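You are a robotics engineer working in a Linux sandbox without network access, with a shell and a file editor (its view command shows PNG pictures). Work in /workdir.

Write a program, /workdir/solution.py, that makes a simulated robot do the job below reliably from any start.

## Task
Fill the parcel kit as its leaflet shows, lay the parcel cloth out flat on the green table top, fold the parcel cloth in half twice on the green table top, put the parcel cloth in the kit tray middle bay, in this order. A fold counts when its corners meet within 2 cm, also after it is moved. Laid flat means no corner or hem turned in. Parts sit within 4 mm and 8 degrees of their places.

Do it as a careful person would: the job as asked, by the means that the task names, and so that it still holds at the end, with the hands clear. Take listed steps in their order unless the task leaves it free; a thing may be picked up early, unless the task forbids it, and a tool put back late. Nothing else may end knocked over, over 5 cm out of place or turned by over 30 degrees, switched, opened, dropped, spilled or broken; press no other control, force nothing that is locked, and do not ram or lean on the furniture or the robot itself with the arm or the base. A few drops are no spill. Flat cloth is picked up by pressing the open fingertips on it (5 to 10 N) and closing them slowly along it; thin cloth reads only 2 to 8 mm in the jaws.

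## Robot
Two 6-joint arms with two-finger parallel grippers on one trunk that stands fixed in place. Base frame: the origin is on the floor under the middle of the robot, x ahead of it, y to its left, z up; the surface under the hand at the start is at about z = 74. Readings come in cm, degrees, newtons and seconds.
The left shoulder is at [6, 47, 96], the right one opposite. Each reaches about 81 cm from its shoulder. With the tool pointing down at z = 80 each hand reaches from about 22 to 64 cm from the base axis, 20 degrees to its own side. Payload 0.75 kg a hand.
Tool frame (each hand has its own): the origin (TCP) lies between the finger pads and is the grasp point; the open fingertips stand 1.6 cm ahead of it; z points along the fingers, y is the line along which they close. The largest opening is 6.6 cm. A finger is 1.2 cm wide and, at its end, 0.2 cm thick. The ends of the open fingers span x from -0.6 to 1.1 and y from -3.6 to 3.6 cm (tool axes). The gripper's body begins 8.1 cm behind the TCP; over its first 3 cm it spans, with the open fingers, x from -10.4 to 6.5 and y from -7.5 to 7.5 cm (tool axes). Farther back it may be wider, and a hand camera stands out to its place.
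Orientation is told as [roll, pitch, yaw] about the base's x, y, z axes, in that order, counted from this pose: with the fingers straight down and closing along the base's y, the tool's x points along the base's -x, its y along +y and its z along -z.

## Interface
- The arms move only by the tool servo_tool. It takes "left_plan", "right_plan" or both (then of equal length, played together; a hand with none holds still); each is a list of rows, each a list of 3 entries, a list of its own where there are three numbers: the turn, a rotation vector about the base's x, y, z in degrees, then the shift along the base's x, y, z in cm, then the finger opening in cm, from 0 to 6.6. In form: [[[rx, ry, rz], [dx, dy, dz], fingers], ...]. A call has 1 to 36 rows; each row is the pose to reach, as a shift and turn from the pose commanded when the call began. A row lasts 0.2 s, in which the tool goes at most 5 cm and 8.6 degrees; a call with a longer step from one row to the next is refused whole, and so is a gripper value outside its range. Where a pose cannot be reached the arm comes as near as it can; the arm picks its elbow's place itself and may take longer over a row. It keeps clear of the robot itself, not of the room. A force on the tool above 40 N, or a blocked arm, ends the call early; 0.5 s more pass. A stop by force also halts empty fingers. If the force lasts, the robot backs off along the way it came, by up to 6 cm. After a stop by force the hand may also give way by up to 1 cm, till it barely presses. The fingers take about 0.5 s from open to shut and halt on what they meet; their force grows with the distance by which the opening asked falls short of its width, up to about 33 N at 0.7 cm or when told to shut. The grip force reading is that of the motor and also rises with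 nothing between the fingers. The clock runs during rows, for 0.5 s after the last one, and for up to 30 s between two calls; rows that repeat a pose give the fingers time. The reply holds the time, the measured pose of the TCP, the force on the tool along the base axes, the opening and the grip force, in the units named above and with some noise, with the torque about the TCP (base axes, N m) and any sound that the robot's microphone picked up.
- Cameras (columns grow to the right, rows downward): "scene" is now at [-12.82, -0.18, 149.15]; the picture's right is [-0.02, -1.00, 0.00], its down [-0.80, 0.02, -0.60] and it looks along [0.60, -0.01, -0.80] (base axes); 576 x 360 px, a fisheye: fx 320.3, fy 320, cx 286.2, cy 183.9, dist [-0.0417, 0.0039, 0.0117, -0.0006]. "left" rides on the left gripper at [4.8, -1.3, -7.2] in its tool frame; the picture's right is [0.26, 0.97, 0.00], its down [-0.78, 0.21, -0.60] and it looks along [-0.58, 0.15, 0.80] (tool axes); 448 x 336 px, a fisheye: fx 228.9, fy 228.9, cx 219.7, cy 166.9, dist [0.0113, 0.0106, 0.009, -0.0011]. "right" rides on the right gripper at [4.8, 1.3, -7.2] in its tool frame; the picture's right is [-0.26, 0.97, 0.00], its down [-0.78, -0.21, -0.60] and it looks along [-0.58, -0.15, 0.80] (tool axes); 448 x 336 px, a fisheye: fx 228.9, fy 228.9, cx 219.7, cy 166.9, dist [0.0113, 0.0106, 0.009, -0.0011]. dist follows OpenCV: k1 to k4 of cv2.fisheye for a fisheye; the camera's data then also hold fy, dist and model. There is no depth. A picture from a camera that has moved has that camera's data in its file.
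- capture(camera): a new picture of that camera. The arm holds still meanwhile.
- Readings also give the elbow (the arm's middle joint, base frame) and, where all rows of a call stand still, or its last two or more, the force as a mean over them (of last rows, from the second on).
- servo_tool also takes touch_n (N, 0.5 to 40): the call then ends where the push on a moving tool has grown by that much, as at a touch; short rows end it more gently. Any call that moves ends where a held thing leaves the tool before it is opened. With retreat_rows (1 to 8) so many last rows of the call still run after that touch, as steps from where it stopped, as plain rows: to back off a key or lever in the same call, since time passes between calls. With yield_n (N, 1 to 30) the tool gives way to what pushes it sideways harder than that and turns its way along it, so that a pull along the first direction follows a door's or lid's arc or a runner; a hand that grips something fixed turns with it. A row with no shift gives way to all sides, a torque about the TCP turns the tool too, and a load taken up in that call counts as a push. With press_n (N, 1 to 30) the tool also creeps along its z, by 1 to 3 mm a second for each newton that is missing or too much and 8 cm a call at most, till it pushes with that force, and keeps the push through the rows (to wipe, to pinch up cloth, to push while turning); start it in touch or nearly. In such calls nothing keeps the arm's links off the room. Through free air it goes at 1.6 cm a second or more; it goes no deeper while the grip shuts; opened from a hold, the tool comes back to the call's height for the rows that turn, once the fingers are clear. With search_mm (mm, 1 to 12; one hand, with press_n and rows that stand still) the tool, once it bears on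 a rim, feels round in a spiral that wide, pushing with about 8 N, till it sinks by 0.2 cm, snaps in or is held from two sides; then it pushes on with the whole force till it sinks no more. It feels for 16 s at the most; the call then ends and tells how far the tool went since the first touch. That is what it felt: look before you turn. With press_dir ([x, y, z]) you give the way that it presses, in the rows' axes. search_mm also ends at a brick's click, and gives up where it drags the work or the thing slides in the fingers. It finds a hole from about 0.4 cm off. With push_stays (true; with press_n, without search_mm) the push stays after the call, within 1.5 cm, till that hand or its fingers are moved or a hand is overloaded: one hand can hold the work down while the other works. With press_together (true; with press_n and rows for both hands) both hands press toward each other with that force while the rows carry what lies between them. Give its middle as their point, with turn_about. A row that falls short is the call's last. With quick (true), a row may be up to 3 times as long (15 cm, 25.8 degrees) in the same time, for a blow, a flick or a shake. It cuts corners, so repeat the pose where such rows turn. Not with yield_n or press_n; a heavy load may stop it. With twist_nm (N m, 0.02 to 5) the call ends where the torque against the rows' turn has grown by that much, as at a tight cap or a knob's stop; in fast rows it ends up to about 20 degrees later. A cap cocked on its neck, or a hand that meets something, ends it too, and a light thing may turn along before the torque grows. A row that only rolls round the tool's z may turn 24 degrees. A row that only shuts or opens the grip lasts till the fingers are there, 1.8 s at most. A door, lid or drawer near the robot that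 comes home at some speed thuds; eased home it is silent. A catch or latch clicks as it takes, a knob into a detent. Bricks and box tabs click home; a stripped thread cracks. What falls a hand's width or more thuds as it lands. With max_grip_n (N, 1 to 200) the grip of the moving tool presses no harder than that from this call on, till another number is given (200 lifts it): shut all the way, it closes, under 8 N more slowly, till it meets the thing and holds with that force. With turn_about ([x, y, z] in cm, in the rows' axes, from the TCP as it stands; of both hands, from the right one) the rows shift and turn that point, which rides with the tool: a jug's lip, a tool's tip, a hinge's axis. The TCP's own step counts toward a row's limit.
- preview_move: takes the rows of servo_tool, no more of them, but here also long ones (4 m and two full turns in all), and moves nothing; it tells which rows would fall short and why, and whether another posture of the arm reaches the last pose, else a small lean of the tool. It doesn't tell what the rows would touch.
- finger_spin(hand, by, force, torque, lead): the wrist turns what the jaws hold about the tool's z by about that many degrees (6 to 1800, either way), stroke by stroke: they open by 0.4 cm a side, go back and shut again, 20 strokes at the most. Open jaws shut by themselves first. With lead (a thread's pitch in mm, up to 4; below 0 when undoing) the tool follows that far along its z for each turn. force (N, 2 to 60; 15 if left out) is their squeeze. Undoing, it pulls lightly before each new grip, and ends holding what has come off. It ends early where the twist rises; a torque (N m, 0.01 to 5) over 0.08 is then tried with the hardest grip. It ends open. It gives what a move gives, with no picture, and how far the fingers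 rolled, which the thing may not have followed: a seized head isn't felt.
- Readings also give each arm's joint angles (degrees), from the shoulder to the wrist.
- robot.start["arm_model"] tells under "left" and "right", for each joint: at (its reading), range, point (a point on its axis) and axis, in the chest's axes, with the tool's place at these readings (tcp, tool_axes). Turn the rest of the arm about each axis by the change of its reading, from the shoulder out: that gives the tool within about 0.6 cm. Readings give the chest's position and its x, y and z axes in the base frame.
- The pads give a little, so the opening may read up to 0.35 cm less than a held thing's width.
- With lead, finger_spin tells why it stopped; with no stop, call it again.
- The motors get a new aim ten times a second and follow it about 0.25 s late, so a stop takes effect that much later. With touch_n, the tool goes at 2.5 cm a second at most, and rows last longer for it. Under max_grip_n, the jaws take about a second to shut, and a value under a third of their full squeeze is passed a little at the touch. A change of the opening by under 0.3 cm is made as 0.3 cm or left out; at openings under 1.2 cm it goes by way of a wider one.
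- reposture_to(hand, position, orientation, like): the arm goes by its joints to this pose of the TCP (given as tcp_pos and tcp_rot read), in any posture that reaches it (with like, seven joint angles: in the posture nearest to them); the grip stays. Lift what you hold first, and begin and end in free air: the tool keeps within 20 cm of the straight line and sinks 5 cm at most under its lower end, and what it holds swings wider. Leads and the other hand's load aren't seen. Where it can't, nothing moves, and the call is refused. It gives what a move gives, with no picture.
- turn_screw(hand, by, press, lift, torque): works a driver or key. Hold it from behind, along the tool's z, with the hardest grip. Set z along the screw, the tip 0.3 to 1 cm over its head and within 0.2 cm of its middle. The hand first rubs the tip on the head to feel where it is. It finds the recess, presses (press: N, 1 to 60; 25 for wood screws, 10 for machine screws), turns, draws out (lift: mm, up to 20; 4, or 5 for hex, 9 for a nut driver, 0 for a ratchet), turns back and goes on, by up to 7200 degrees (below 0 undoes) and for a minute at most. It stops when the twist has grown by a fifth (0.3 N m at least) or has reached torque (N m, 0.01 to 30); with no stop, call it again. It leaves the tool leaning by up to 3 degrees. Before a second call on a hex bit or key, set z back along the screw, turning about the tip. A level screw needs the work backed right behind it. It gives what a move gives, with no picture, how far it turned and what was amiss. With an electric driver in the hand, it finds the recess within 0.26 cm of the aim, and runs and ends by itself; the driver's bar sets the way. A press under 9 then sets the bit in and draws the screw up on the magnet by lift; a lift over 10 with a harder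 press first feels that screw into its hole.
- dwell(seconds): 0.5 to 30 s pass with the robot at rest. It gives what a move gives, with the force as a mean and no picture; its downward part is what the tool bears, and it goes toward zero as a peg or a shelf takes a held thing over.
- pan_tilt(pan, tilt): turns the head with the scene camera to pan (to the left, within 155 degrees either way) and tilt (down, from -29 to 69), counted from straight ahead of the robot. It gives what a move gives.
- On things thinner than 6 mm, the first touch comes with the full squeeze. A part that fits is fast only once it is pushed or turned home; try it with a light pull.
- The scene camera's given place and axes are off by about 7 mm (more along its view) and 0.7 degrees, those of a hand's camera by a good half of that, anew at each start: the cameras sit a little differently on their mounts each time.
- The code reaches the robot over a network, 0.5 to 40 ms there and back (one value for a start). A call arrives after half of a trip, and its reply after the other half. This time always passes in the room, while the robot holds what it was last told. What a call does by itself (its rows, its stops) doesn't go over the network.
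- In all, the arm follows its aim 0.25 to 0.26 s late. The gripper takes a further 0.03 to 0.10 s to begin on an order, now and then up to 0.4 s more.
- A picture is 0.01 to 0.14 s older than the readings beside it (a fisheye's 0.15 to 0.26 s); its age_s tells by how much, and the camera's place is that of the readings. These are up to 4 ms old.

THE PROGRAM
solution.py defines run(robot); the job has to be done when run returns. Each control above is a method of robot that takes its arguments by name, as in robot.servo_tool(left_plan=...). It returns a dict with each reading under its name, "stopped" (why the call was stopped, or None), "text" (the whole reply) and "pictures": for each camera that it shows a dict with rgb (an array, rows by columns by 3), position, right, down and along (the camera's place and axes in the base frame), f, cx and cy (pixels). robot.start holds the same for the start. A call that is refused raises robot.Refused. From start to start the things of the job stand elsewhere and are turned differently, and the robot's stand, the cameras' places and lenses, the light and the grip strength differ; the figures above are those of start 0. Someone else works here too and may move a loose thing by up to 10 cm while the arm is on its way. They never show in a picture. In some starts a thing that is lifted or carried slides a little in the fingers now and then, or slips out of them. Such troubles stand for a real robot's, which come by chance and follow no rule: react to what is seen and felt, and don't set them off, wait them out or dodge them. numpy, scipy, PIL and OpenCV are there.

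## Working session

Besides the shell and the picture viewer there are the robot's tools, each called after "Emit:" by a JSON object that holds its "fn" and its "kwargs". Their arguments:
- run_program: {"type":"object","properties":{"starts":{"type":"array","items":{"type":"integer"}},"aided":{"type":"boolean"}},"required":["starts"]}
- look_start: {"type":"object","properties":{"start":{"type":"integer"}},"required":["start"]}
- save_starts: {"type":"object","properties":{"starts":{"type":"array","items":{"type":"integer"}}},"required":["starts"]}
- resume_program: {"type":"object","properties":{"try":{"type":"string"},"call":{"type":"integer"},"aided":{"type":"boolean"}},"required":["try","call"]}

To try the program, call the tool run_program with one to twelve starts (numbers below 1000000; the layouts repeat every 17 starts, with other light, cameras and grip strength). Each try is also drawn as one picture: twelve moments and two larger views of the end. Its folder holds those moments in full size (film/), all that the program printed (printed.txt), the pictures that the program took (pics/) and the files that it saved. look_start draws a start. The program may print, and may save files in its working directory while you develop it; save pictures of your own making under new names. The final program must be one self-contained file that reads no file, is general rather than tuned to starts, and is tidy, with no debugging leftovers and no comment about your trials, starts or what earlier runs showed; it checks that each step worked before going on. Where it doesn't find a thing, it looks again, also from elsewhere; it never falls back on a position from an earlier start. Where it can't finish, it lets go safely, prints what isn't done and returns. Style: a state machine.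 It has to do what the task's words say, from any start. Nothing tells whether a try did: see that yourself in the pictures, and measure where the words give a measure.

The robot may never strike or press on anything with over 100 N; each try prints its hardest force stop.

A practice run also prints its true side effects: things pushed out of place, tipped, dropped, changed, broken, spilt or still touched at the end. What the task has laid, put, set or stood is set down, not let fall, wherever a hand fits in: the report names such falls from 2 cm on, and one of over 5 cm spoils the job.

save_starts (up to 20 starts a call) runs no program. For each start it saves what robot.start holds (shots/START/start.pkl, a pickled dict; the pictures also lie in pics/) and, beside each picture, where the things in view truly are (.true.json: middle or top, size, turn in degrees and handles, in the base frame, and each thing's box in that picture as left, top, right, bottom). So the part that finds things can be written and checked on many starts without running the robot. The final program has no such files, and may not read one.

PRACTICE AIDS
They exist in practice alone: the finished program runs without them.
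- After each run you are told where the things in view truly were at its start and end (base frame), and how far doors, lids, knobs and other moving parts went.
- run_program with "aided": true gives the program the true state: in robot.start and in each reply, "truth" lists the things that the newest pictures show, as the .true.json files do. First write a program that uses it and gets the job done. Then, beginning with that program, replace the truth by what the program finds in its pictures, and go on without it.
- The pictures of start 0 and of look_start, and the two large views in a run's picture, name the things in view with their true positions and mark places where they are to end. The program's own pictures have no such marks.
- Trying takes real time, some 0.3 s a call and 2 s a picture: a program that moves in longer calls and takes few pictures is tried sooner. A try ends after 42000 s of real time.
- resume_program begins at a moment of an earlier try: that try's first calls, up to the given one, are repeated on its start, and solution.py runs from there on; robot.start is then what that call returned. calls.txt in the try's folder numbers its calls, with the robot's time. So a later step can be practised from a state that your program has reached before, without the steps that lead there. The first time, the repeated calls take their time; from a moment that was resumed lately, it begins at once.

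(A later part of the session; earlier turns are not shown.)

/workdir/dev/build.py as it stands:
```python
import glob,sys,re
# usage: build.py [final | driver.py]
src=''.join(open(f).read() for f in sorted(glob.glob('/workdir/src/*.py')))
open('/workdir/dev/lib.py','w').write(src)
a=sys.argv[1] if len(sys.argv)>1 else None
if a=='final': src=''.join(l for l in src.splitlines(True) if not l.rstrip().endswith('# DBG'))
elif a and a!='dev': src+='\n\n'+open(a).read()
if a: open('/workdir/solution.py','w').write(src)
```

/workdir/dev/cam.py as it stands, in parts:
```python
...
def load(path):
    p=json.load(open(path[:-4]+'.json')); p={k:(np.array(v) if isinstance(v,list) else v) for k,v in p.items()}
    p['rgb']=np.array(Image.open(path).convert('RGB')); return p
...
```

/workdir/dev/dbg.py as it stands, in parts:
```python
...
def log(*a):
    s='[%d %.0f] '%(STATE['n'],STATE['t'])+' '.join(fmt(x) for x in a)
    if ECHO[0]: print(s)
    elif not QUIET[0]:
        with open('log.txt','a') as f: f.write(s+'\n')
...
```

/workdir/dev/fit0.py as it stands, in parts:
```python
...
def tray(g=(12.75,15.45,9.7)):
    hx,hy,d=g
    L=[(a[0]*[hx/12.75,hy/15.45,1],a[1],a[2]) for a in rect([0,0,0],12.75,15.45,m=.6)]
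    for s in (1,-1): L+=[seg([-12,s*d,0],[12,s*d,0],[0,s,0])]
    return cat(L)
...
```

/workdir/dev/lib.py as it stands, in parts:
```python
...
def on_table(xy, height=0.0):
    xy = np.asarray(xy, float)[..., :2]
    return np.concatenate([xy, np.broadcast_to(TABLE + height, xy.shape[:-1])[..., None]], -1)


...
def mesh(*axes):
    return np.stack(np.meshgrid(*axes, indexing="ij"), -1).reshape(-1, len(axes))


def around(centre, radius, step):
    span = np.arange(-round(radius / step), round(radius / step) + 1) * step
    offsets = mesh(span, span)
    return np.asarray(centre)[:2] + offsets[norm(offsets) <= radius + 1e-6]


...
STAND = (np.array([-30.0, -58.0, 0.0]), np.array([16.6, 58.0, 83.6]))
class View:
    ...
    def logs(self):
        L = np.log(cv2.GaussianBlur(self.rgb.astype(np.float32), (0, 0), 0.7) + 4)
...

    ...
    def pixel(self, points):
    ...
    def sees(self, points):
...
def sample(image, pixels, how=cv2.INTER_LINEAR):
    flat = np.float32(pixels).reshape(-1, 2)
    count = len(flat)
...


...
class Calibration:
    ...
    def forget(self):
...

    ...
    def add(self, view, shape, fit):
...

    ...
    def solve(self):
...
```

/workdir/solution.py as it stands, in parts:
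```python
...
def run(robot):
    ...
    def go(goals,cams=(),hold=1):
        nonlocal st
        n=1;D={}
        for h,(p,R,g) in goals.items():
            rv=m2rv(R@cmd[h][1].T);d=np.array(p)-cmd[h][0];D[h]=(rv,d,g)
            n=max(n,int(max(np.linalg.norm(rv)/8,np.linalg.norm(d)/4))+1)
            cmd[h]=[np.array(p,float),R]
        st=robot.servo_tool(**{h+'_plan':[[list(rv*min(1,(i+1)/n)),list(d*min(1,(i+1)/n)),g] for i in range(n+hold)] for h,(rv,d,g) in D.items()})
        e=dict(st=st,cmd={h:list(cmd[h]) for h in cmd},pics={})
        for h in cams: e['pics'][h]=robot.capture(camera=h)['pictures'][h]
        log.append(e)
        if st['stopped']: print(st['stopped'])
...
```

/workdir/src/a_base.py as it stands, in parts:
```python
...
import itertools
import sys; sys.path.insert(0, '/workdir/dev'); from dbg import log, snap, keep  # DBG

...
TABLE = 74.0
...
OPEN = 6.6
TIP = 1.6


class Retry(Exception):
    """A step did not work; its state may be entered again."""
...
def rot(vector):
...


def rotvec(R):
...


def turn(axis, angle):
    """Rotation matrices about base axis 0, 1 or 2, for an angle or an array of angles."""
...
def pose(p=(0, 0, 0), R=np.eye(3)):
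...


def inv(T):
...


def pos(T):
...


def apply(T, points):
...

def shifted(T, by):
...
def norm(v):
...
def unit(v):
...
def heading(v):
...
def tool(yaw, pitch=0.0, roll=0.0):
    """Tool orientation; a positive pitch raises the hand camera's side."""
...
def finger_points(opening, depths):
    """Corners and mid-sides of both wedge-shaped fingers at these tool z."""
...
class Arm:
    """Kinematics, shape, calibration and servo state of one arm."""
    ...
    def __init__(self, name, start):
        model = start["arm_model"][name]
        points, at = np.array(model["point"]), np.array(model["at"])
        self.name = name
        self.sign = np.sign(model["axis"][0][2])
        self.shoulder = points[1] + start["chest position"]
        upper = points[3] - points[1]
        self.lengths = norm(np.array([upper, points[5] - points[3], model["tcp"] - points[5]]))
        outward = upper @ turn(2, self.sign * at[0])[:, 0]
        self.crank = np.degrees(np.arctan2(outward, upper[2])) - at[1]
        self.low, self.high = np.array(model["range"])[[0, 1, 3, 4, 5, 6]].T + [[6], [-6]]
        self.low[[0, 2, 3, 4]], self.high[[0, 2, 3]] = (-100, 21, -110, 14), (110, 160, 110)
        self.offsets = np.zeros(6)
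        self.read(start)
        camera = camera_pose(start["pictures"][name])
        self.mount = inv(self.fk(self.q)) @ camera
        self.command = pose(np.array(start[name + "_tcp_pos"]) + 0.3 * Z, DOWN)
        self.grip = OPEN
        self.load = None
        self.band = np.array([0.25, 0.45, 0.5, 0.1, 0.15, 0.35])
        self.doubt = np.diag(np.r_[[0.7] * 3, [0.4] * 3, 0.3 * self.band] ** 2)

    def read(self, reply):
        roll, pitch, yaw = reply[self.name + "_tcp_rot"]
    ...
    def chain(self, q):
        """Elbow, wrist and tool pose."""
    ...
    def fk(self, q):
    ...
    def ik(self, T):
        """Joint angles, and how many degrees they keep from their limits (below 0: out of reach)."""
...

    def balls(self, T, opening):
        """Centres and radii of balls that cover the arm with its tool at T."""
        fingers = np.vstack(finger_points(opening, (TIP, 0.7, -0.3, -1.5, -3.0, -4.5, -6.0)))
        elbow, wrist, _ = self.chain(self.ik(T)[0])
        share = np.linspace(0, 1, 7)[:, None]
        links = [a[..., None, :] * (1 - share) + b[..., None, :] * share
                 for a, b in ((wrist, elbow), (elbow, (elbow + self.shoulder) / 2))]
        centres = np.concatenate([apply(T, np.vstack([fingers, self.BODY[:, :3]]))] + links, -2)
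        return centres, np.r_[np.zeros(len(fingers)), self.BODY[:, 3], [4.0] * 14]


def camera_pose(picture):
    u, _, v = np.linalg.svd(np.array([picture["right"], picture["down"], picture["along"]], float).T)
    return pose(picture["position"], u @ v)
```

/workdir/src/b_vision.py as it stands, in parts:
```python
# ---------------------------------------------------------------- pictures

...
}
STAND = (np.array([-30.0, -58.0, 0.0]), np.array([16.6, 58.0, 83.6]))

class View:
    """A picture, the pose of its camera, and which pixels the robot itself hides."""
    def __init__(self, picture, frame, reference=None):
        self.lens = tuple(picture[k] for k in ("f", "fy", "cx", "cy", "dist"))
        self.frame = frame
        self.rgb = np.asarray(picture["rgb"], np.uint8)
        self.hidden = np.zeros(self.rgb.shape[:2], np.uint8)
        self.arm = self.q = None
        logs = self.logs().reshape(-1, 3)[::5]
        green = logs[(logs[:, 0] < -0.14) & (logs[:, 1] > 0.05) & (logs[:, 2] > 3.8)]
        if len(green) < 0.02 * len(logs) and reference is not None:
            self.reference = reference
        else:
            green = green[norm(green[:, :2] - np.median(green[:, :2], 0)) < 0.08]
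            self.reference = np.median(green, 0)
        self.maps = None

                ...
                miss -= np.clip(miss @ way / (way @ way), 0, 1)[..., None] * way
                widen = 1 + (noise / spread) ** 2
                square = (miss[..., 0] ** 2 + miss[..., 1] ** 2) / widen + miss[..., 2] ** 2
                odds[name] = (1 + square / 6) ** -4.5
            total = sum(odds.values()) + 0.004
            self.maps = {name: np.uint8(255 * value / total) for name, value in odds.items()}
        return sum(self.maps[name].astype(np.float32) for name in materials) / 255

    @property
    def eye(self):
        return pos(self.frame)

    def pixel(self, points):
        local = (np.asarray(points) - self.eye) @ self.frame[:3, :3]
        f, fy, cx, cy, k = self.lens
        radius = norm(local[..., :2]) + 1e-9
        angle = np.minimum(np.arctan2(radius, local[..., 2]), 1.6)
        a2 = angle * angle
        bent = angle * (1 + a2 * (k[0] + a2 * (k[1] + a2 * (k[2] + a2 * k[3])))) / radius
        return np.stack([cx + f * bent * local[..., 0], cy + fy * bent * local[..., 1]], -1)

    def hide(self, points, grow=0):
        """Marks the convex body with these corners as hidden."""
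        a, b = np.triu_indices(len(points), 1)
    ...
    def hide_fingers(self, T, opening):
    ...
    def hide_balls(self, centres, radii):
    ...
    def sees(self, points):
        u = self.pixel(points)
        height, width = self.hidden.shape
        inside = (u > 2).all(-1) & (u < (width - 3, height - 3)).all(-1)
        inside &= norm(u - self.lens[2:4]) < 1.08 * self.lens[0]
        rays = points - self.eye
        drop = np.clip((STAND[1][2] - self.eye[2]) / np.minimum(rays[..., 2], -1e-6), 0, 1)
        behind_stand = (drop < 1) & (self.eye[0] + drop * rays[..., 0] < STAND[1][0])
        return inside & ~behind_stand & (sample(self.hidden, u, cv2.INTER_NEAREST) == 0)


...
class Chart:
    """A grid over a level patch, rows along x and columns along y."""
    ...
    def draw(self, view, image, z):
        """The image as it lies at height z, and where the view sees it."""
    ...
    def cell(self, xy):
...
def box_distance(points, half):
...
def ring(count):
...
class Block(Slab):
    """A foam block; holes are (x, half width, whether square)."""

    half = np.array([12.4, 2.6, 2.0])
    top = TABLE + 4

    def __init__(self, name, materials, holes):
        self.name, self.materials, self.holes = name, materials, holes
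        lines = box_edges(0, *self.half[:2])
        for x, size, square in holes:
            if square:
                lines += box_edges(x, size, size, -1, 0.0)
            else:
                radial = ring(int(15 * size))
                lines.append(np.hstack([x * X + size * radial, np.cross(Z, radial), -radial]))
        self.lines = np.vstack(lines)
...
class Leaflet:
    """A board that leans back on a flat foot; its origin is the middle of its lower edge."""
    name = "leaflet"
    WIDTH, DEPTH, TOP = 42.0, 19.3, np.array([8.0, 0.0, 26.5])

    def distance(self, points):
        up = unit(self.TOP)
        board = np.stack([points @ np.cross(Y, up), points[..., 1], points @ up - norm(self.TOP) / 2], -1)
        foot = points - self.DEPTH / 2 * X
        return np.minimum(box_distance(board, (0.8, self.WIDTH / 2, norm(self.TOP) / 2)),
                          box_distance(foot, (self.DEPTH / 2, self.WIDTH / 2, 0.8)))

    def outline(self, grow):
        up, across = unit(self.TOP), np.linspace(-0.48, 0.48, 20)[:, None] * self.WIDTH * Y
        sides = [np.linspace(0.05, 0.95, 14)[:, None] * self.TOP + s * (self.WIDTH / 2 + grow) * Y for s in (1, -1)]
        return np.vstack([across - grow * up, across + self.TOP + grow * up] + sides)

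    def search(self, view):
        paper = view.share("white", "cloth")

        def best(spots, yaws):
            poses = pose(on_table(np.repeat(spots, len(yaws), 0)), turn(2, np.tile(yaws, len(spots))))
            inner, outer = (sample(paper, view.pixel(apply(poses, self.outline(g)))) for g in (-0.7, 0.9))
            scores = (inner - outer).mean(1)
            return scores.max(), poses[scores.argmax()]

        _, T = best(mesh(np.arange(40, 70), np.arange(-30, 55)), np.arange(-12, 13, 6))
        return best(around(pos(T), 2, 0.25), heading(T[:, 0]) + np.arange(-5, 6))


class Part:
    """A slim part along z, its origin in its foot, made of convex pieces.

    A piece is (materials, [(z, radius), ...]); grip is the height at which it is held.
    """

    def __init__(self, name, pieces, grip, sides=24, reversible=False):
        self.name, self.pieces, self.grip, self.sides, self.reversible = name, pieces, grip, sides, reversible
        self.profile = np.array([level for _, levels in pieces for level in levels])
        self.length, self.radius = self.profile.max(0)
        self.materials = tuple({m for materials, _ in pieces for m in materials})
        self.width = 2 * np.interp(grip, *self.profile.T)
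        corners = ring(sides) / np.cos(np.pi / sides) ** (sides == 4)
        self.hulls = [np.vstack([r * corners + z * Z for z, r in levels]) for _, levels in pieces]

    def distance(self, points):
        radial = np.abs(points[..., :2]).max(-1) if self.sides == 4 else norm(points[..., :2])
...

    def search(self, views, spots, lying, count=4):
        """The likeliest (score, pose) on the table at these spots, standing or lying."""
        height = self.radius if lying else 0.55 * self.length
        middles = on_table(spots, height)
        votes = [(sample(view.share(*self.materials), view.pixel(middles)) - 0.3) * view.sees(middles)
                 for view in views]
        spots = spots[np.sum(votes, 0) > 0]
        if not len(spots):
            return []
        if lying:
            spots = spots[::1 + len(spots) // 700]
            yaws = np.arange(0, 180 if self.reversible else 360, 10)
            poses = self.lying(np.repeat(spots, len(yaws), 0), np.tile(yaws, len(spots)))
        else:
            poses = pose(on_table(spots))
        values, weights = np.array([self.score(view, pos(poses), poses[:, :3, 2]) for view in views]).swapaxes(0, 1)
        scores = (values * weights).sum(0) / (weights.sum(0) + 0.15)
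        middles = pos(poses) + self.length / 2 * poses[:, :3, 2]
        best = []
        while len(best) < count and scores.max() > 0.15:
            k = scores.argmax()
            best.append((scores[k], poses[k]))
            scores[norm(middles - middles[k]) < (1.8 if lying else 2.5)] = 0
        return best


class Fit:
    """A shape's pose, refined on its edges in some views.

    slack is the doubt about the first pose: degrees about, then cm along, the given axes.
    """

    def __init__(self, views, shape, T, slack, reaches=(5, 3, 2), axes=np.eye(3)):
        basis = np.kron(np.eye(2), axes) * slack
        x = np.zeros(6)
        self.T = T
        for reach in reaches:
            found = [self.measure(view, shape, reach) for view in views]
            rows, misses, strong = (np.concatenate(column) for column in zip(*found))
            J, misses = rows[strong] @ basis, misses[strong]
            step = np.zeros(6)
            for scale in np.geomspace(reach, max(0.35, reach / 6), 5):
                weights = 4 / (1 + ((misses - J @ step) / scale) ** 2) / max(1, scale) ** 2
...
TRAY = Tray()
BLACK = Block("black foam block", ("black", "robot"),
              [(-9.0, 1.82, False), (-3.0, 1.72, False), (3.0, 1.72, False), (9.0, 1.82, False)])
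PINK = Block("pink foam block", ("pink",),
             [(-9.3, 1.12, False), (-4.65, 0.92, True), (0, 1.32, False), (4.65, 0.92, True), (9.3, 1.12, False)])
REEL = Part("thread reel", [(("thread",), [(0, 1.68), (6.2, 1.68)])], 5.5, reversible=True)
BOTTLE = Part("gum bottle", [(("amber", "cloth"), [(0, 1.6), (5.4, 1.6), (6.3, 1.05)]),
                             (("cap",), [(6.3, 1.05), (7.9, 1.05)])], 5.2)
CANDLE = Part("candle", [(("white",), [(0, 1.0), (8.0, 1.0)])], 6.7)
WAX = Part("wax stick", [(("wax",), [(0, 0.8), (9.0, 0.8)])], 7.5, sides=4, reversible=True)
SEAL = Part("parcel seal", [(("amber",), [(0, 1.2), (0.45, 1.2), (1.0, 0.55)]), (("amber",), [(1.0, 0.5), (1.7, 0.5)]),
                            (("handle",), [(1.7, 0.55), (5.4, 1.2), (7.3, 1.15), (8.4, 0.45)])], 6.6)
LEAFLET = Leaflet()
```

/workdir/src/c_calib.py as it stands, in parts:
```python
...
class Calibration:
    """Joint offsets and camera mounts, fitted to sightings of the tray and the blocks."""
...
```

View /workdir/pics/a.png

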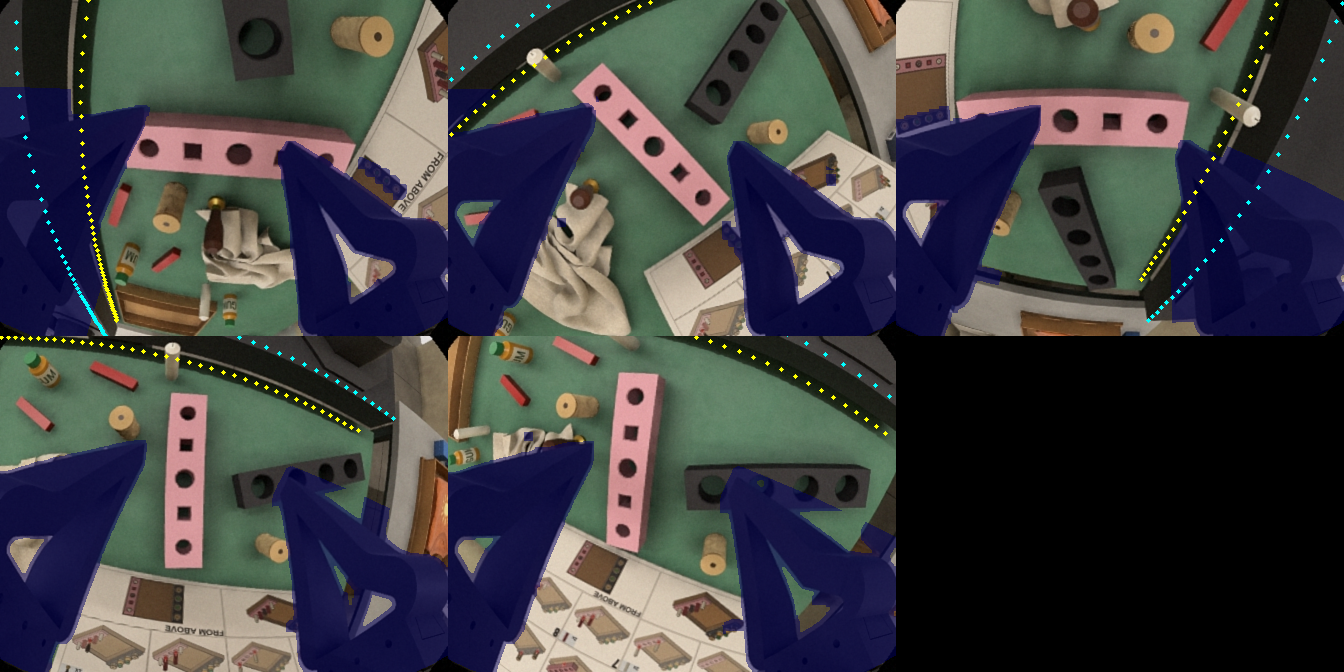

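```bash
cd /workdir && cat > dev/t6.py <<'E'
import sys,pickle,time; sys.path.insert(0,'/workdir/dev')
from lib import *
import lib
lib.STAND[1][:]=(-20,58,75)
for s in (0,7,10):
    cal,V,T,st=pickle.load(open(f'/workdir/dev/cal_{s}.pkl','rb'))
    G=mesh(np.arange(12,20,.1),np.arange(76,90,.1));tot=0
    for v in V:
        g=v.logs()[...,2];ys=np.linspace(-40,40,40)
        def P(dx,dz): return np.stack(np.broadcast_arrays(G[:,:1]+dx,ys,G[:,1:]+dz),-1)
        a,b=P(-.3,0),(P(0,-.3) if v.arm else P(.3,0))
        ok=v.sees(a)&v.sees(b)
        d=sample(g,v.pixel(a))-sample(g,v.pixel(b))
        tot=tot+(np.clip(d*(1 if v.arm else -3),-.4,.4)*ok).sum(1)*(1 if v.arm else 4)
    print(s,G[np.argsort(-tot)[:4]].round(1).tolist())
E
python3 dev/t6.py
```

```text
0 [[17.7, 83.9], [17.7, 83.8], [17.7, 84.0], [17.7, 83.7]]
7 [[18.0, 83.5], [18.0, 83.4], [18.1, 83.4], [18.0, 83.2]]
10 [[17.9, 83.5], [17.8, 83.4], [17.9, 83.6], [17.8, 83.5]]
```

```bash
cd /workdir && sed -i 's/np.array(\[16.6, 58.0, 83.6\])/np.array([17.9, 59.0, 83.7])/; s/np.array(\[-30.0, -58.0, 0.0\])/np.array([-30.0, -59.0, 0.0])/; s/np.array(\[8.0, 0.0, 26.5\])/np.array([9.0, 0.0, 26.5])/' src/b_vision.py
python3 - <<'E'
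p='/workdir/src/a_base.py';s=open(p).read()
s=s.replace('''        camera = camera_pose(start["pictures"][name])
        self.mount = inv(self.fk(self.q)) @ camera
''','''        self.mount = inv(self.fk(self.q)) @ camera_pose(start["pictures"][name])
''')
s=s.replace('''        self.load = None
''','''        self.load = self.held = None
''')
s=s.replace('''        self.doubt = np.diag(np.r_[[0.7] * 3, [0.4] * 3, 0.3 * self.band] ** 2)
''','''        self.doubt = np.diag(np.r_[[0.7] * 3, [0.4] * 3, 0.3 * self.band] ** 2)
        self.park = pose([24, 58 * np.sign(self.shoulder[1]), 106], tool(20 * np.sign(self.shoulder[1])))
''')
s=s.replace('''    @property
    def tcp(self):
        return self.fk(self.q + self.offsets)
''','''    @property
    def joints(self):
        return self.q + self.offsets

    @property
    def tcp(self):
        return self.fk(self.joints)
''')
a=s.index('    def balls(self');b=s.index('def camera_pose')
s=s[:a]+'''    def balls(self, T, opening):
        """Centres and radii of balls that cover the arm with its tool at T."""
        fingers = np.vstack(finger_points(opening, (TIP, 0.7, -0.3, -1.5, -3.0, -4.5, -6.0)))
        elbow, wrist, _ = self.chain(self.ik(T)[0])
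        share = np.linspace(0, 1, 7)[:, None]
        links = [a[..., None, :] * (1 - share) + b[..., None, :] * share
                 for a, b in ((wrist, elbow), (elbow, (elbow + self.shoulder) / 2))]
        centres = np.concatenate([apply(T, np.vstack([fingers, self.BODY[:, :3]]))] + links, -2)
        return centres, np.r_[np.zeros(len(fingers)), self.BODY[:, 3], [4.0] * 14]

    def line(self, A, B, step=3.0):
        """Joint angles along the straight way from A to B, with gentle ends."""
        spin = rotvec(B[:3, :3] @ A[:3, :3].T)
        shares = eased(max(norm(pos(B) - pos(A)) / step, norm(spin) / min(6.5, 4 * step)))
        return self.ik(np.array([pose(pos(A) + s * (pos(B) - pos(A)), rot(s * spin) @ A[:3, :3]) for s in shares]))[0]

    def sweep(self, a, b):
        """Joint angles along the straight way from joint angles a to b."""
        T = self.fk(np.linspace(a, b, 13))
        spins = [norm(rotvec(R)) for R in T[1:, :3, :3] @ T[:-1, :3, :3].swapaxes(1, 2)]
        rows = 12 * max(norm(np.diff(pos(T), axis=0)).max() / 3.8, max(spins) / 6.5)
        return a + eased(rows)[:, None] * (b - a)

    def commands(self, path):
        """The poses to command for a path, leading each joint by its friction; and the last leads."""
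        moves = np.diff(np.vstack([self.joints, path]), axis=0)
        leads = np.sign(moves) * (np.abs(moves) > 0.012)
        for k in range(1, len(path)):
            if not moves[k].any():
                leads[k] = leads[k - 1]
        return self.fk(path - self.offsets + leads * self.band), leads[-1]

    def learn(self, leads, moved):
        """Updates the supposed command and friction from where a free move came to rest."""
        q = self.ik(self.command)[0]
        slopes = [(self.ik(nudged(self.command, 0.01 * e))[0] - q) / 0.01 for e in np.eye(6)]
        H = np.hstack([np.array(slopes).T, -np.diag(leads)])
        noise = np.diag(np.where((leads != 0) & (leads * moved > 0.05), 0.05 + 0.15 * self.band, 1.5 * self.band) ** 2)
        miss = self.q - q + leads * self.band
        spread = H @ self.doubt @ H.T + noise
        log('learn', self.name, miss, 'band', self.band, 'F', self.force) if VERBOSE else 0  # DBG
        if miss @ inv(spread) @ miss > 40:
            self.doubt[:6, :6] += 0.1 * np.eye(6)
            return
        gain = self.doubt @ H.T @ inv(spread)
        self.command = nudged(self.command, gain[:6] @ miss)
        self.band = np.clip(self.band + gain[6:] @ miss, 0.02, 1.0)
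        self.doubt += np.diag([1e-5] * 6 + [1e-4] * 6) - gain @ H @ self.doubt

    def resync(self):
        """After a stop the command is only known to be near the reading."""
        self.command = self.fk(self.q)
        self.doubt[:6], self.doubt[:, :6] = 0, 0
        self.doubt[:6, :6] = np.diag([1.5] * 3 + [0.8] * 3) ** 2


def nudged(T, by):
    return pose(pos(T) + by[3:], T[:3, :3] @ rot(by[:3]))


def eased(rows):
    """Shares of a way that takes so many rows at full speed, slower at both ends."""
    steps = np.r_[0.45, np.ones(int(np.ceil(max(rows - 1.2, 0)))), 0.55, 0.2]
    return np.cumsum(steps) / steps.sum()


'''+s[b:]
s=s.replace("TIP = 1.6\n","TIP = 1.6\nVERBOSE = True  # DBG\n")
open(p,'w').write(s)
E
cat > src/d_rig.py <<'E'
# ---------------------------------------------------------------- the robot in its room

class Thing:
    """Something on the table or in a hand; T is None while its place is not known."""

    def __init__(self, shape, T=None):
        self.shape, self.T, self.placed = shape, T, False

    def distance(self, points):
        return self.shape.distance(apply(inv(self.T), points))

    @property
    def middle(self):
        return apply(self.T, self.shape.length / 2 * Z) if isinstance(self.shape, Part) else pos(self.T)

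    @property
    def standing(self):
        return self.T[2, 2] > 0.9


class Rig:
    """Moves the arms clear of what is known to stand about, and takes pictures."""

    def __init__(self, robot):
        self.robot = robot
        self.arms = self.left, self.right = [Arm(name, robot.start) for name in ("left", "right")]
        self.things = []
        self.calibration = self.reference = None

    def other(self, arm):
        return self.left if arm is self.right else self.right

    def call(self, name, **arguments):
        try:
            reply = getattr(self.robot, name)(**arguments)
        except self.robot.Refused as refusal:
            raise Retry(f"{name} was refused: {refusal}")
        dbg.STATE['n'] += 1; dbg.STATE['t'] = reply.get('time', dbg.STATE['t']); dbg.STATE['truth'] = reply.get('truth') or dbg.STATE.get('truth')  # DBG
        if reply.get('stopped'): log('STOPPED', reply['stopped'], reply['text'][:400])  # DBG
        if "left_tcp_pos" in reply:
            for arm in self.arms:
                arm.read(reply)
        return reply

    # ------------------------------------------------------------ moving

    def follow(self, paths, free=True, **options):
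        """Plays joint paths together; free says that nothing is meant to be touched."""
        count = max(len(path) for path in paths.values()) + 1
        paths = {arm: np.vstack([path] + [path[-1]] * (count - len(path))) for arm, path in paths.items()}
        plans = {arm: arm.commands(path) for arm, path in paths.items()}
        done = 0
        while done < count:
            rows = {arm: self.rows(arm, poses[done:done + 36]) for arm, (poses, _) in plans.items()}
            length = min(len(r) for r in rows.values())
            reply = self.call("servo_tool", **{arm.name + "_plan": r[:length] for arm, r in rows.items()}, **options)
            if reply["stopped"]:
                for arm in paths:
                    arm.resync()
                return reply["stopped"]
            for arm, r in rows.items():
                spin, shift, _ = r[length - 1]
                arm.command = pose(pos(arm.command) + shift, rot(spin) @ arm.command[:3, :3])
            done += length
        for arm, path in paths.items():
            if free:
                arm.learn(plans[arm][1], path[-1] - path[max(0, count - 5)])
        return None

    @staticmethod
    def rows(arm, poses):
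        """Servo rows to as many of these poses as one call can take."""
        rows, last = [], np.zeros(6)
        for T in poses:
            row = np.r_[rotvec(T[:3, :3] @ arm.command[:3, :3].T), pos(T) - pos(arm.command)]
            excess = max(norm(row[:3] - last[:3]) / 8.4, norm(row[3:] - last[3:]) / 4.9)
            if excess > 1 and rows:
                break
            last = row / max(excess, 1)
            rows.append([last[:3].tolist(), last[3:].tolist(), float(arm.grip)])
        return rows

    def must(self, paths, **options):
        stopped = self.follow(paths, **options)
        if stopped:
            raise Retry(f"a move was stopped: {stopped}")

    def slide(self, arm, *poses, step=3.0, **options):
        """Moves the tool straight through these poses."""
        self.must({arm: self.way(arm, poses, step)}, **options)

    @staticmethod
    def way(arm, poses, step):
        path = np.vstack([arm.line(A, B, step) for A, B in zip([arm.tcp, *poses], poses)])
        if np.abs(np.diff(np.vstack([arm.joints, path]), axis=0)).max() > 40:
            raise Retry(f"the {arm.name} arm cannot go that way")
        return path

    def settle(self, arm, T, point=(0, 0, 0), within=0.04):
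        """Corrects the last bit, until this point of the tool is over its place at T."""
        for _ in range(4):
            miss = apply(arm.tcp, point) - apply(T, point)
            log('settle', miss) if VERBOSE else 0  # DBG
            if norm(miss * (1, 1, 0.3)) < within:
                return
            self.must({arm: arm.ik(T)[0][None]})

    def fingers(self, openings, force=200):
        for arm, opening in openings.items():
            arm.grip = float(np.clip(opening, 0, OPEN))
        plans = {arm.name + "_plan": [[[0, 0, 0], [0, 0, 0], arm.grip]] * 2 for arm in openings}
        if self.call("servo_tool", max_grip_n=force, **plans)["stopped"]:
            for arm in openings:
                arm.resync()

    # ------------------------------------------------------------ keeping clear

    def clearance(self, arm, poses, opening=None, ignore=(), alone=False, loaded=False):
        """For each tool pose, the arm's least distance from the things, the stand and the other arm."""
        centres, radii = arm.balls(poses, max(arm.width, arm.grip) if opening is None else opening)
        tips = radii == 0
        above = (centres[..., 2] - radii - TABLE + 2.0 * tips).min(-1)
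        if loaded and arm.load:
            centres = np.concatenate([centres, apply(poses @ arm.held, arm.load.shape.skin)], -2)
            radii = np.r_[radii, np.zeros(len(arm.load.shape.skin))]
        gaps = box_distance(centres - np.mean(STAND, 0), (STAND[1] - STAND[0]) / 2)
        carried = [a.load for a in self.arms]
        for thing in self.things:
            if thing.T is not None and thing not in ignore and thing not in carried:
                gaps = np.minimum(gaps, thing.distance(centres))
        least = np.minimum((gaps - radii).min(-1), above)
        other = self.other(arm)
        if not alone and norm(pos(other.tcp) - pos(other.park)) > 8:
            least = np.minimum(least, apart((centres, radii), other.balls(other.tcp, other.width)))
        return least

    def route(self, arm, goal, ignore=()):
        """A joint path to the goal that keeps clear of everything."""
        here, end = arm.tcp, arm.ik(goal)[0]
        ends = self.clearance(arm, np.array([here, goal]), ignore=ignore, loaded=True)

        def ways():
            yield arm.sweep(arm.joints, end)
            middles = [None] + [arm.ik(pose(arm.shoulder + turn(2, yaw) @ (out, 0, up), tool(yaw)))[0]
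                                for out, up in ((28, 8), (22, 14)) for yaw in
                                heading(pos(np.array([here, goal])) - arm.shoulder)]
            for middle, height in itertools.product(middles, (89, 94, 99, 104, 110)):
                A, B = (shifted(T, max(0, height - T[2, 3]) * Z) for T in (here, goal))
                stops, margins = arm.ik(np.array([A, B]))
                if margins.min() > -2:
                    stops = stops if middle is None else [stops[0], middle, stops[1]]
                    yield np.vstack([arm.line(here, A)] * int(A[2, 3] > here[2, 3])
                                    + [arm.sweep(a, b) for a, b in zip(stops, stops[1:])]
                                    + [arm.line(B, goal)] * int(B[2, 3] > goal[2, 3]))

        best = (-np.inf, None)
        for path in ways():
            fine = np.vstack([path, (path + np.vstack([arm.joints, path[:-1]])) / 2])
            poses = arm.fk(fine)
            wanted = np.minimum(3.0, np.min([gap + 0.12 * norm(pos(poses) - pos(T))
                                             for gap, T in zip(ends, (here, goal))], 0))
            spare = (self.clearance(arm, poses, ignore=ignore, loaded=True) - wanted).min()
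            if spare > -0.3:
                return path
            best = max(best, (spare, path), key=lambda entry: entry[0])
        log('route: tight', best[0], ends, here, goal)  # DBG
        if best[0] < -1.5:
            raise Retry(f"no free way for the {arm.name} arm")
        return best[1]

    def go(self, arm, goal, ignore=()):
        self.must({arm: self.route(arm, goal, ignore)})

    def park(self, *arms):
        away = [arm for arm in arms if norm(pos(arm.tcp) - pos(arm.park)) > 3]
        if len(away) == 2 and self.left.tcp[1, 3] - self.right.tcp[1, 3] > 25:
            self.must({arm: self.route(arm, arm.park) for arm in away})
        else:
            for arm in away:
                self.go(arm, arm.park)

    # ------------------------------------------------------------ looking

    def picture(self, arm=None):
        """A view from this arm's camera, or from the head."""
        name = arm.name if arm else "scene"
        picture = self.call("capture", camera=name)["pictures"][name]
        if arm:
            view = View(picture, arm.tcp @ arm.mount, self.reference)
            view.arm, view.q = arm, arm.q
            view.hide_fingers(arm.tcp, arm.width)
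            log('drift', pos(camera_pose(picture)) - pos(arm.fk(arm.q) @ self.calibration.mounts[self.arms.index(arm)]), picture.get('age_s')) if VERBOSE else 0  # DBG
        else:
            self.calibration = self.calibration or Calibration(self.arms, camera_pose(picture))
            view = View(picture, self.calibration.scene, self.reference)
            self.reference = view.reference
        for seen in self.arms:
            if seen is not arm:
                centres, radii = seen.balls(seen.tcp, seen.width)
                view.hide_balls(centres, np.maximum(radii, 0.5))
        return view

    def viewpoint(self, arm, target, distance, yaws=range(-165, 181, 15), pitches=(20, 5, -10, 35, 50), rolls=(0,)):
        """A tool pose from which the camera has the target in the free part of its picture."""
        angles = mesh(yaws, pitches, rolls)
        R = tool(*angles.T)
        poses = pose(target - R @ (distance * unit(np.array([-0.25, 0, 1])) + pos(arm.mount)), R)
        q, margin = arm.ik(poses)
        cost = (np.abs(q - arm.joints).max(1) / 90 + np.abs(angles[:, 1] - pitches[0]) / 30
                + 100 * (margin < 3) + 100 * (self.clearance(arm, poses, loaded=True) < 3))
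        return poses[cost.argmin()] if cost.min() < 100 else None


def apart(one, two):
    """The least gap between two sets of balls."""
    (a, ra), (b, rb) = one, two
    square = (a * a).sum(-1)[..., None] + (b * b).sum(-1)[..., None, :] - 2 * a @ np.swapaxes(b, -1, -2)
    return (np.sqrt(np.maximum(square, 0)) - ra[:, None] - rb).min((-1, -2))


E
sed -i "s/from dbg import log, snap, keep  # DBG/import dbg; from dbg import log, snap, keep  # DBG/" src/a_base.py; python3 dev/build.py && cd dev && python3 -c "import lib"
```

```text
(no output)
```

```bash
cd /workdir && python3 - <<'E'
p='/workdir/src/b_vision.py';s=open(p).read()
s=s.replace('''    top = TABLE + 4
''','''    top = TABLE + 4
    width, squeeze = 5.2, 20
    skin = mesh(np.linspace(-12.4, 12.4, 13), (-2.6, 2.6), (-4.0, 0.0))
''')
s=s.replace('''        self.hulls = [np.vstack([r * corners + z * Z for z, r in levels]) for _, levels in pieces]
''','''        self.hulls = [np.vstack([r * corners + z * Z for z, r in levels]) for _, levels in pieces]
        self.skin = np.vstack([self.radius * ring(6) + z * Z for z in np.linspace(0, self.length, 5)])
''')
s=s.replace('''    def __init__(self, name, pieces, grip, sides=24, reversible=False):''','''    squeeze = 14

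    def __init__(self, name, pieces, grip, sides=24, reversible=False):''')
s=s.replace('''        self.arm = self.q = None
''','''        self.arm = self.q = None
        self.floor = 0.0
''')
s=s.replace('''        return inside & ~behind_stand & (sample''','''        inside &= points[..., 2] > self.floor
        return inside & ~behind_stand & (sample''')
s=s.replace('''    slack is the doubt about the first pose: degrees about, then cm along, the given axes.
    """

    def __init__(self, views, shape, T, slack, reaches=(5, 3, 2), axes=np.eye(3)):
        basis = np.kron(np.eye(2), axes) * slack
''','''    slack is the doubt about the first pose: degrees about, then cm along, the axes of frame.
    """

    def __init__(self, views, shape, T, slack, reaches=(5, 3, 2), frame=None):
        frame = pose(pos(T)) if frame is None else frame
        basis = np.kron(np.eye(2), frame[:3, :3])
        basis[3:, :3] = np.radians(np.cross(frame[:3, :3].T, pos(T) - pos(frame))).T
        basis *= slack
''')
s=s.replace('''class Part:
''','''class Heap:
    """The cloth as a soft obstacle, from its mask on a chart."""
    name = "parcel cloth"

    def __init__(self, chart, mask):
        outside, inside = (cv2.distanceTransform(np.uint8(m), cv2.DIST_L2, 5) for m in (~mask, mask))
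        self.chart, self.gaps = chart, np.float32(chart.step * (outside - inside))

    def distance(self, points):
        gaps = sample(self.gaps, self.chart.cell(points)[..., ::-1])
        above = points[..., 2] - TABLE - np.clip(-1.2 * gaps, 0, 5.5)
        return np.where(gaps > 0, np.hypot(gaps, above), above) + 0.5


class Part:
''')
s=s.replace('''    def search(self, views, spots, lying, count=4):''','''    def rate(self, views, poses):
        values, weights = np.array([self.score(view, pos(poses), poses[:, :3, 2]) for view in views]).swapaxes(0, 1)
        return (values * weights).sum(0) / (weights.sum(0) + 0.15)

    def search(self, views, spots, lying, count=4):''')
s=s.replace('''        values, weights = np.array([self.score(view, pos(poses), poses[:, :3, 2]) for view in views]).swapaxes(0, 1)
        scores = (values * weights).sum(0) / (weights.sum(0) + 0.15)
''','''        scores = self.rate(views, poses)
''')
open(p,'w').write(s)
p='/workdir/src/d_rig.py';s=open(p).read()
a=s.index('    def park(self');b=s.index('    # ------------------------------------------------------------ looking')
s=s[:a]+'''    def go_all(self, goals):
        """Moves the arms to their goals, together where their ways keep apart."""
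        if len(goals) == 2:
            try:
                paths = {arm: self.route(arm, goal) for arm, goal in goals.items()}
            except Retry:
                paths = None
            if paths:
                rows = np.arange(max(map(len, paths.values())))
                balls = [arm.balls(arm.fk(path[np.minimum(rows, len(path) - 1)]), OPEN) for arm, path in paths.items()]
                if apart(*balls).min() > 3:
                    return self.must(paths)
        for arm in sorted(goals, key=lambda a: -self.clearance(a, goals[a][None])[0]):
            self.go(arm, goals[arm])

    def park(self, *arms):
        self.go_all({arm: arm.park for arm in arms if norm(pos(arm.tcp) - pos(arm.park)) > 3})

'''+s[b:]
open(p,'w').write(s)
E
cat > src/e_find.py <<'E'
# ---------------------------------------------------------------- finding things

class Finder:
    """Keeps the places of the things up to date."""

    SIGHTS = ((0, 20, 0, 32), (-85, 10, 0, 27), (-45, 35, 22, 30), (0, -12, 0, 26),
              (45, 35, -22, 30), (90, 10, 0, 27), (140, 5, 0, 28))
    LOOKOUTS = ((26, 0), (26, 22), (26, -22), (48, -14), (48, 10), (28, 45), (60, -10), (45, 40), (55, -40), (30, -60))
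    LOW, HIGH = np.array([18.5, -80.0]), np.array([75.0, 66.0])

    def __init__(self, rig):
        self.rig = rig
        self.tray, self.black, self.pink, self.leaflet = map(Thing, (TRAY, BLACK, PINK, LEAFLET))
        self.parts = [Thing(shape) for shape in (REEL, REEL, BOTTLE, BOTTLE, CANDLE, CANDLE, WAX, WAX, SEAL)]
        self.cloth = Thing(None)
        rig.things = [self.tray, self.black, self.pink, self.leaflet, self.cloth] + self.parts
        self.scene = None

    def loose(self, things):
        return [t for t in things if not t.placed and all(t is not arm.load for arm in self.rig.arms)]

    def overview(self):
        """Looks over the table with the head's camera and notes what has been moved."""
        self.scene = self.rig.picture()
        score, T = LEAFLET.search(self.scene)
        if self.leaflet.T is None or (score > 0.36 and norm(pos(T) - pos(self.leaflet.T)) > 1.5):
            self.leaflet.T = T
        self.find_heap()
        for thing in self.loose([self.tray, self.black, self.pink]):
            fit = self.find_slab(thing, self.scene, 12)
            if fit and (thing.T is None or norm(pos(fit.T) - pos(thing.T))[()] > 1.5):
                self.lay(thing, fit.T)
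        return self.scene

    def find_heap(self):
        chart = Chart(self.LOW - 4, self.HIGH + 4, 0.5)
        values, seen = chart.draw(self.scene, self.scene.share("cloth", "white"), TABLE + 1)
        local = apply(inv(self.leaflet.T), on_table(chart.xy))
        seen &= (local[..., 0] < -1) | (np.abs(local[..., 1]) > LEAFLET.WIDTH / 2 + 1.5)
        mask = largest(cv2.morphologyEx(np.uint8(seen & (values > 0.4)), cv2.MORPH_OPEN, np.ones((5, 5))), 5)
        if mask.sum() * chart.step ** 2 > 120:
            self.cloth.shape, self.cloth.T = Heap(chart, mask), np.eye(4)

    # ------------------------------------------------------------ the tray and the blocks

    @staticmethod
    def lay(thing, T):
        top = thing.shape.top if not thing.placed else thing.T[2, 3]
        thing.T = pose([*pos(T)[:2], top], turn(2, heading(T[:, 0])))

    def find_slab(self, thing, view, radius, slack=(0.7, 0.7, 3, 1.5, 1.5, 0.7), reaches=(5, 3, 2, 2)):
        """The best fit near the last known place, or anywhere if there is none."""
        shape, T = thing.shape, thing.T
        if T is None:
            starts = shape.search([view], self.LOW, self.HIGH, shape.top, np.arange(-90, 90, 4))
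        else:
            turns = np.arange(-3, 4) * min(1.0 * radius, 6) + heading(T[:, 0])
            starts = [T] + shape.search([view], pos(T) - radius, pos(T) + radius, T[2, 3], turns, 2)
        fit = max((Fit([view], shape, start, slack, reaches) for start in starts), key=lambda f: f.count)
        log('slab', shape.name, fit.count, fit.quality, fit.T)  # DBG
        return fit if fit.quality > (0.5 if view.arm else 0.38 if shape is TRAY else 0.6) and fit.count > 50 else None

    def calibrate(self):
        """Looks at the tray and the blocks from many sides, and fits the arms' errors to what is seen."""
        rig, calibration = self.rig, self.rig.calibration
        marks = (self.tray, self.black, self.pink)
        calibration.forget()
        views = [self.scene]

        def note(view):
            for thing in marks:
                if not view.arm or (view.sees(apply(thing.T, thing.shape.lines[:, :3])).mean() > 0.4
                                    and norm(pos(thing.T) - view.eye) < 70):
                    fit = self.find_slab(thing, view, 4, (4, 4, 4, 1.5, 1.5, 1.5), (10, 7, 4, 3, 2)) if view.arm \\
                        else self.find_slab(thing, view, 2)
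                    if fit:
                        calibration.add(view, thing.shape, fit)

        def sight(goals):
            goals = {arm: goal for arm, goal in goals.items() if goal is not None}
            rig.go_all(goals)
            for arm in goals:
                views.append(rig.picture(arm))
                note(views[-1])
            calibration.solve()
            for thing in marks:
                thing.T = calibration.marks.get(thing.shape, thing.T)

        note(self.scene)
        for k, (yaw, pitch, roll, distance) in enumerate(self.SIGHTS):
            goals = {}
            for arm in rig.arms:
                near = sorted(marks, key=lambda t: norm(pos(t.T) - arm.shoulder))
                target = pos(near[k % 2 if near[0] is not self.tray else 0].T)
                facing = heading(target - arm.shoulder) + arm.sign * yaw
                goals[arm] = rig.viewpoint(arm, target, distance, facing + np.array([0, -15, 15]),
                                           (pitch, pitch - 12, pitch + 12), (arm.sign * roll,))
            sight(goals)
        for arm, thing in ((rig.right, min(marks[1:], key=lambda t: t.T[1, 3])), (rig.left, self.tray)):
            rig.park(rig.other(arm))
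            far = norm(pos(thing.T) - arm.shoulder)
            for side in (-20, 20):
                facing = heading(pos(thing.T) - arm.shoulder) + side
                poses = (rig.viewpoint(arm, pos(thing.T), distance, facing + np.array([0, -10, 10]), (pitch,))
                         for distance, pitch in ((far - 42, 25), (far - 40, 38), (far - 34, 42), (far - 28, 42)))
                sight({arm: next((T for T in poses if T is not None), None)})
        log('calibration', calibration.errors[:24].reshape(2, 12), calibration.errors[24:], calibration.misfit.round(1))  # DBG
        log('marks', *[t.T for t in marks])  # DBG
        for arm in rig.arms:
            misfits = [m for m, s in zip(calibration.misfit, calibration.sightings) if s[0].arm is arm]
            if len(misfits) < 6 or np.percentile(misfits, 80) > 8:
                raise Retry(f"the {arm.name} camera's sightings do not agree")
        return views

    # ------------------------------------------------------------ the small parts

    def free(self, spots, gap, ignore=()):
        points = on_table(spots, 1.0)
        free = ((spots > self.LOW) & (spots < self.HIGH)).all(1)
        for thing in self.loose([self.black, self.pink] + self.parts) + [self.leaflet]:
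            if thing.T is not None and thing not in ignore:
                free &= thing.distance(points) > gap
        return free

    def candidates(self, thing, views, spots, postures):
        spots = spots[self.free(spots, 0.5, [thing])]
        outside = self.tray.distance(on_table(spots, 1.0)) > 0.3
        middle_bay = (np.abs(apply(inv(self.tray.T), on_table(spots))[:, :2]) < (12, 9)).all(1)
        found = [entry for lying in postures for entry in thing.shape.search(views, spots[outside | middle_bay & lying], lying)]
        return sorted(found, key=lambda entry: -entry[0])

    def refine(self, thing, views, T):
        """Fits a part that rests on the table or in the tray."""
        shape = thing.shape
        if shape.sides == 4 and T[2, 2] > 0.9 and thing.T is not None and thing.standing:
            T = pose(pos(T), thing.T[:3, :3])
        if self.tray.distance(apply(T, shape.length / 2 * Z) * (1, 1, 0) + (TABLE + 1) * Z) < 0:
            T = shifted(T, 0.4 * Z)
        spin = 5 if T[2, 2] < 0.9 or shape.sides == 4 else 0.01
        middle = pose(apply(T, shape.length / 2 * Z))
        thing.T = Fit(views, shape, T, (0.01, 0.01, spin, 0.3, 0.3, 0.01), (6, 4, 2), middle).T

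    def survey(self, views, postures=None):
        """Seeks the parts whose places are not known; tells whether all are known now."""
        spots = mesh(*(np.arange(a, b, 0.45) for a, b in zip(self.LOW, self.HIGH)))
        missing = [t for t in self.loose(self.parts) if t.T is None]
        found = []
        for thing in {t.shape: t for t in missing}.values():
            found += [(score, T, thing.shape) for score, T in
                      self.candidates(thing, views, spots, postures or (thing.shape is WAX,))]
        log('survey', [(s.name, round(float(score), 2), pos(T)[:2].round(1).tolist()) for score, T, s in found])  # DBG
        for score, T, shape in sorted(found, key=lambda entry: -entry[0]):
            thing = next((t for t in missing if t.shape is shape and t.T is None), None)
            if thing and score > 0.42 and self.free(apply(T, shape.length / 2 * Z)[None, :2], 0.5)[0]:
                self.refine(thing, [view for view in views if view.arm] or views, T)
        return all(t.T is not None for t in missing)

    def look_around(self, views, postures=None, near=None):
        """Looks from more and more places until every loose part is found."""
        rig = self.rig
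        lookouts = ([near[:2]] if near is not None else []) + list(self.LOOKOUTS)
        for spot in lookouts:
            if self.survey(views, postures):
                return True
            arm = min(rig.arms, key=lambda a: norm(a.shoulder[:2] - spot))
            goal = rig.viewpoint(arm, on_table(spot), 30)
            if goal is not None:
                rig.park(rig.other(arm))
                rig.go(arm, goal)
                views = views[-19:] + [rig.picture(arm)]
        return self.survey(views, (False, True))

    def track(self, thing, views, fit=True):
        """Finds a loose part again, near its last place or some way off; tells whether it did."""
        shape, lying = thing.shape, not thing.standing
        here = shape.rate(views, thing.T[None])[0]
        found = self.candidates(thing, views, around(thing.middle, 1.2, 0.2), (lying,)) if fit else []
        if not fit and here > 0.3:
            return True
        if not found or found[0][0] < 0.5:
            wide = self.candidates(thing, views, around(thing.middle, 13, 0.35), (False, True))
            found = [entry for entry in wide if entry[0] > max(0.5, here + 0.3)] or found
        log('track', shape.name, here, [(round(float(s), 2), pos(T)[:2].round(1).tolist(), T[2, 2].round()) for s, T in found])  # DBG
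        if not found or found[0][0] < 0.33:
            return False
        self.refine(thing, views, found[0][1])
        return True

    def refresh(self, view):
        """Follows the loose parts that this view shows not to be at their places any more."""
        for thing in self.loose(self.parts):
            if thing.T is not None:
                value, weight = thing.shape.score(view, pos(thing.T)[None], thing.T[None, :3, 2])
                if weight[0] > 0.6 and value[0] < 0.1:
                    self.track(thing, [view], fit=False)


def largest(mask, closing):
    """The largest patch of a mask, without holes."""
    mask = cv2.morphologyEx(np.uint8(mask), cv2.MORPH_CLOSE, np.ones((closing, closing)))
    outlines = cv2.findContours(mask, cv2.RETR_EXTERNAL, cv2.CHAIN_APPROX_NONE)[0]
    filled = np.zeros_like(mask)
    if outlines:
        cv2.drawContours(filled, [max(outlines, key=cv2.contourArea)], 0, 1, -1)
    return filled > 0


E
sed -i 's/ \\\\$/ \\/' src/e_find.py; python3 dev/build.py && cd dev && python3 -c "import lib"
```

```text
(no output)
```

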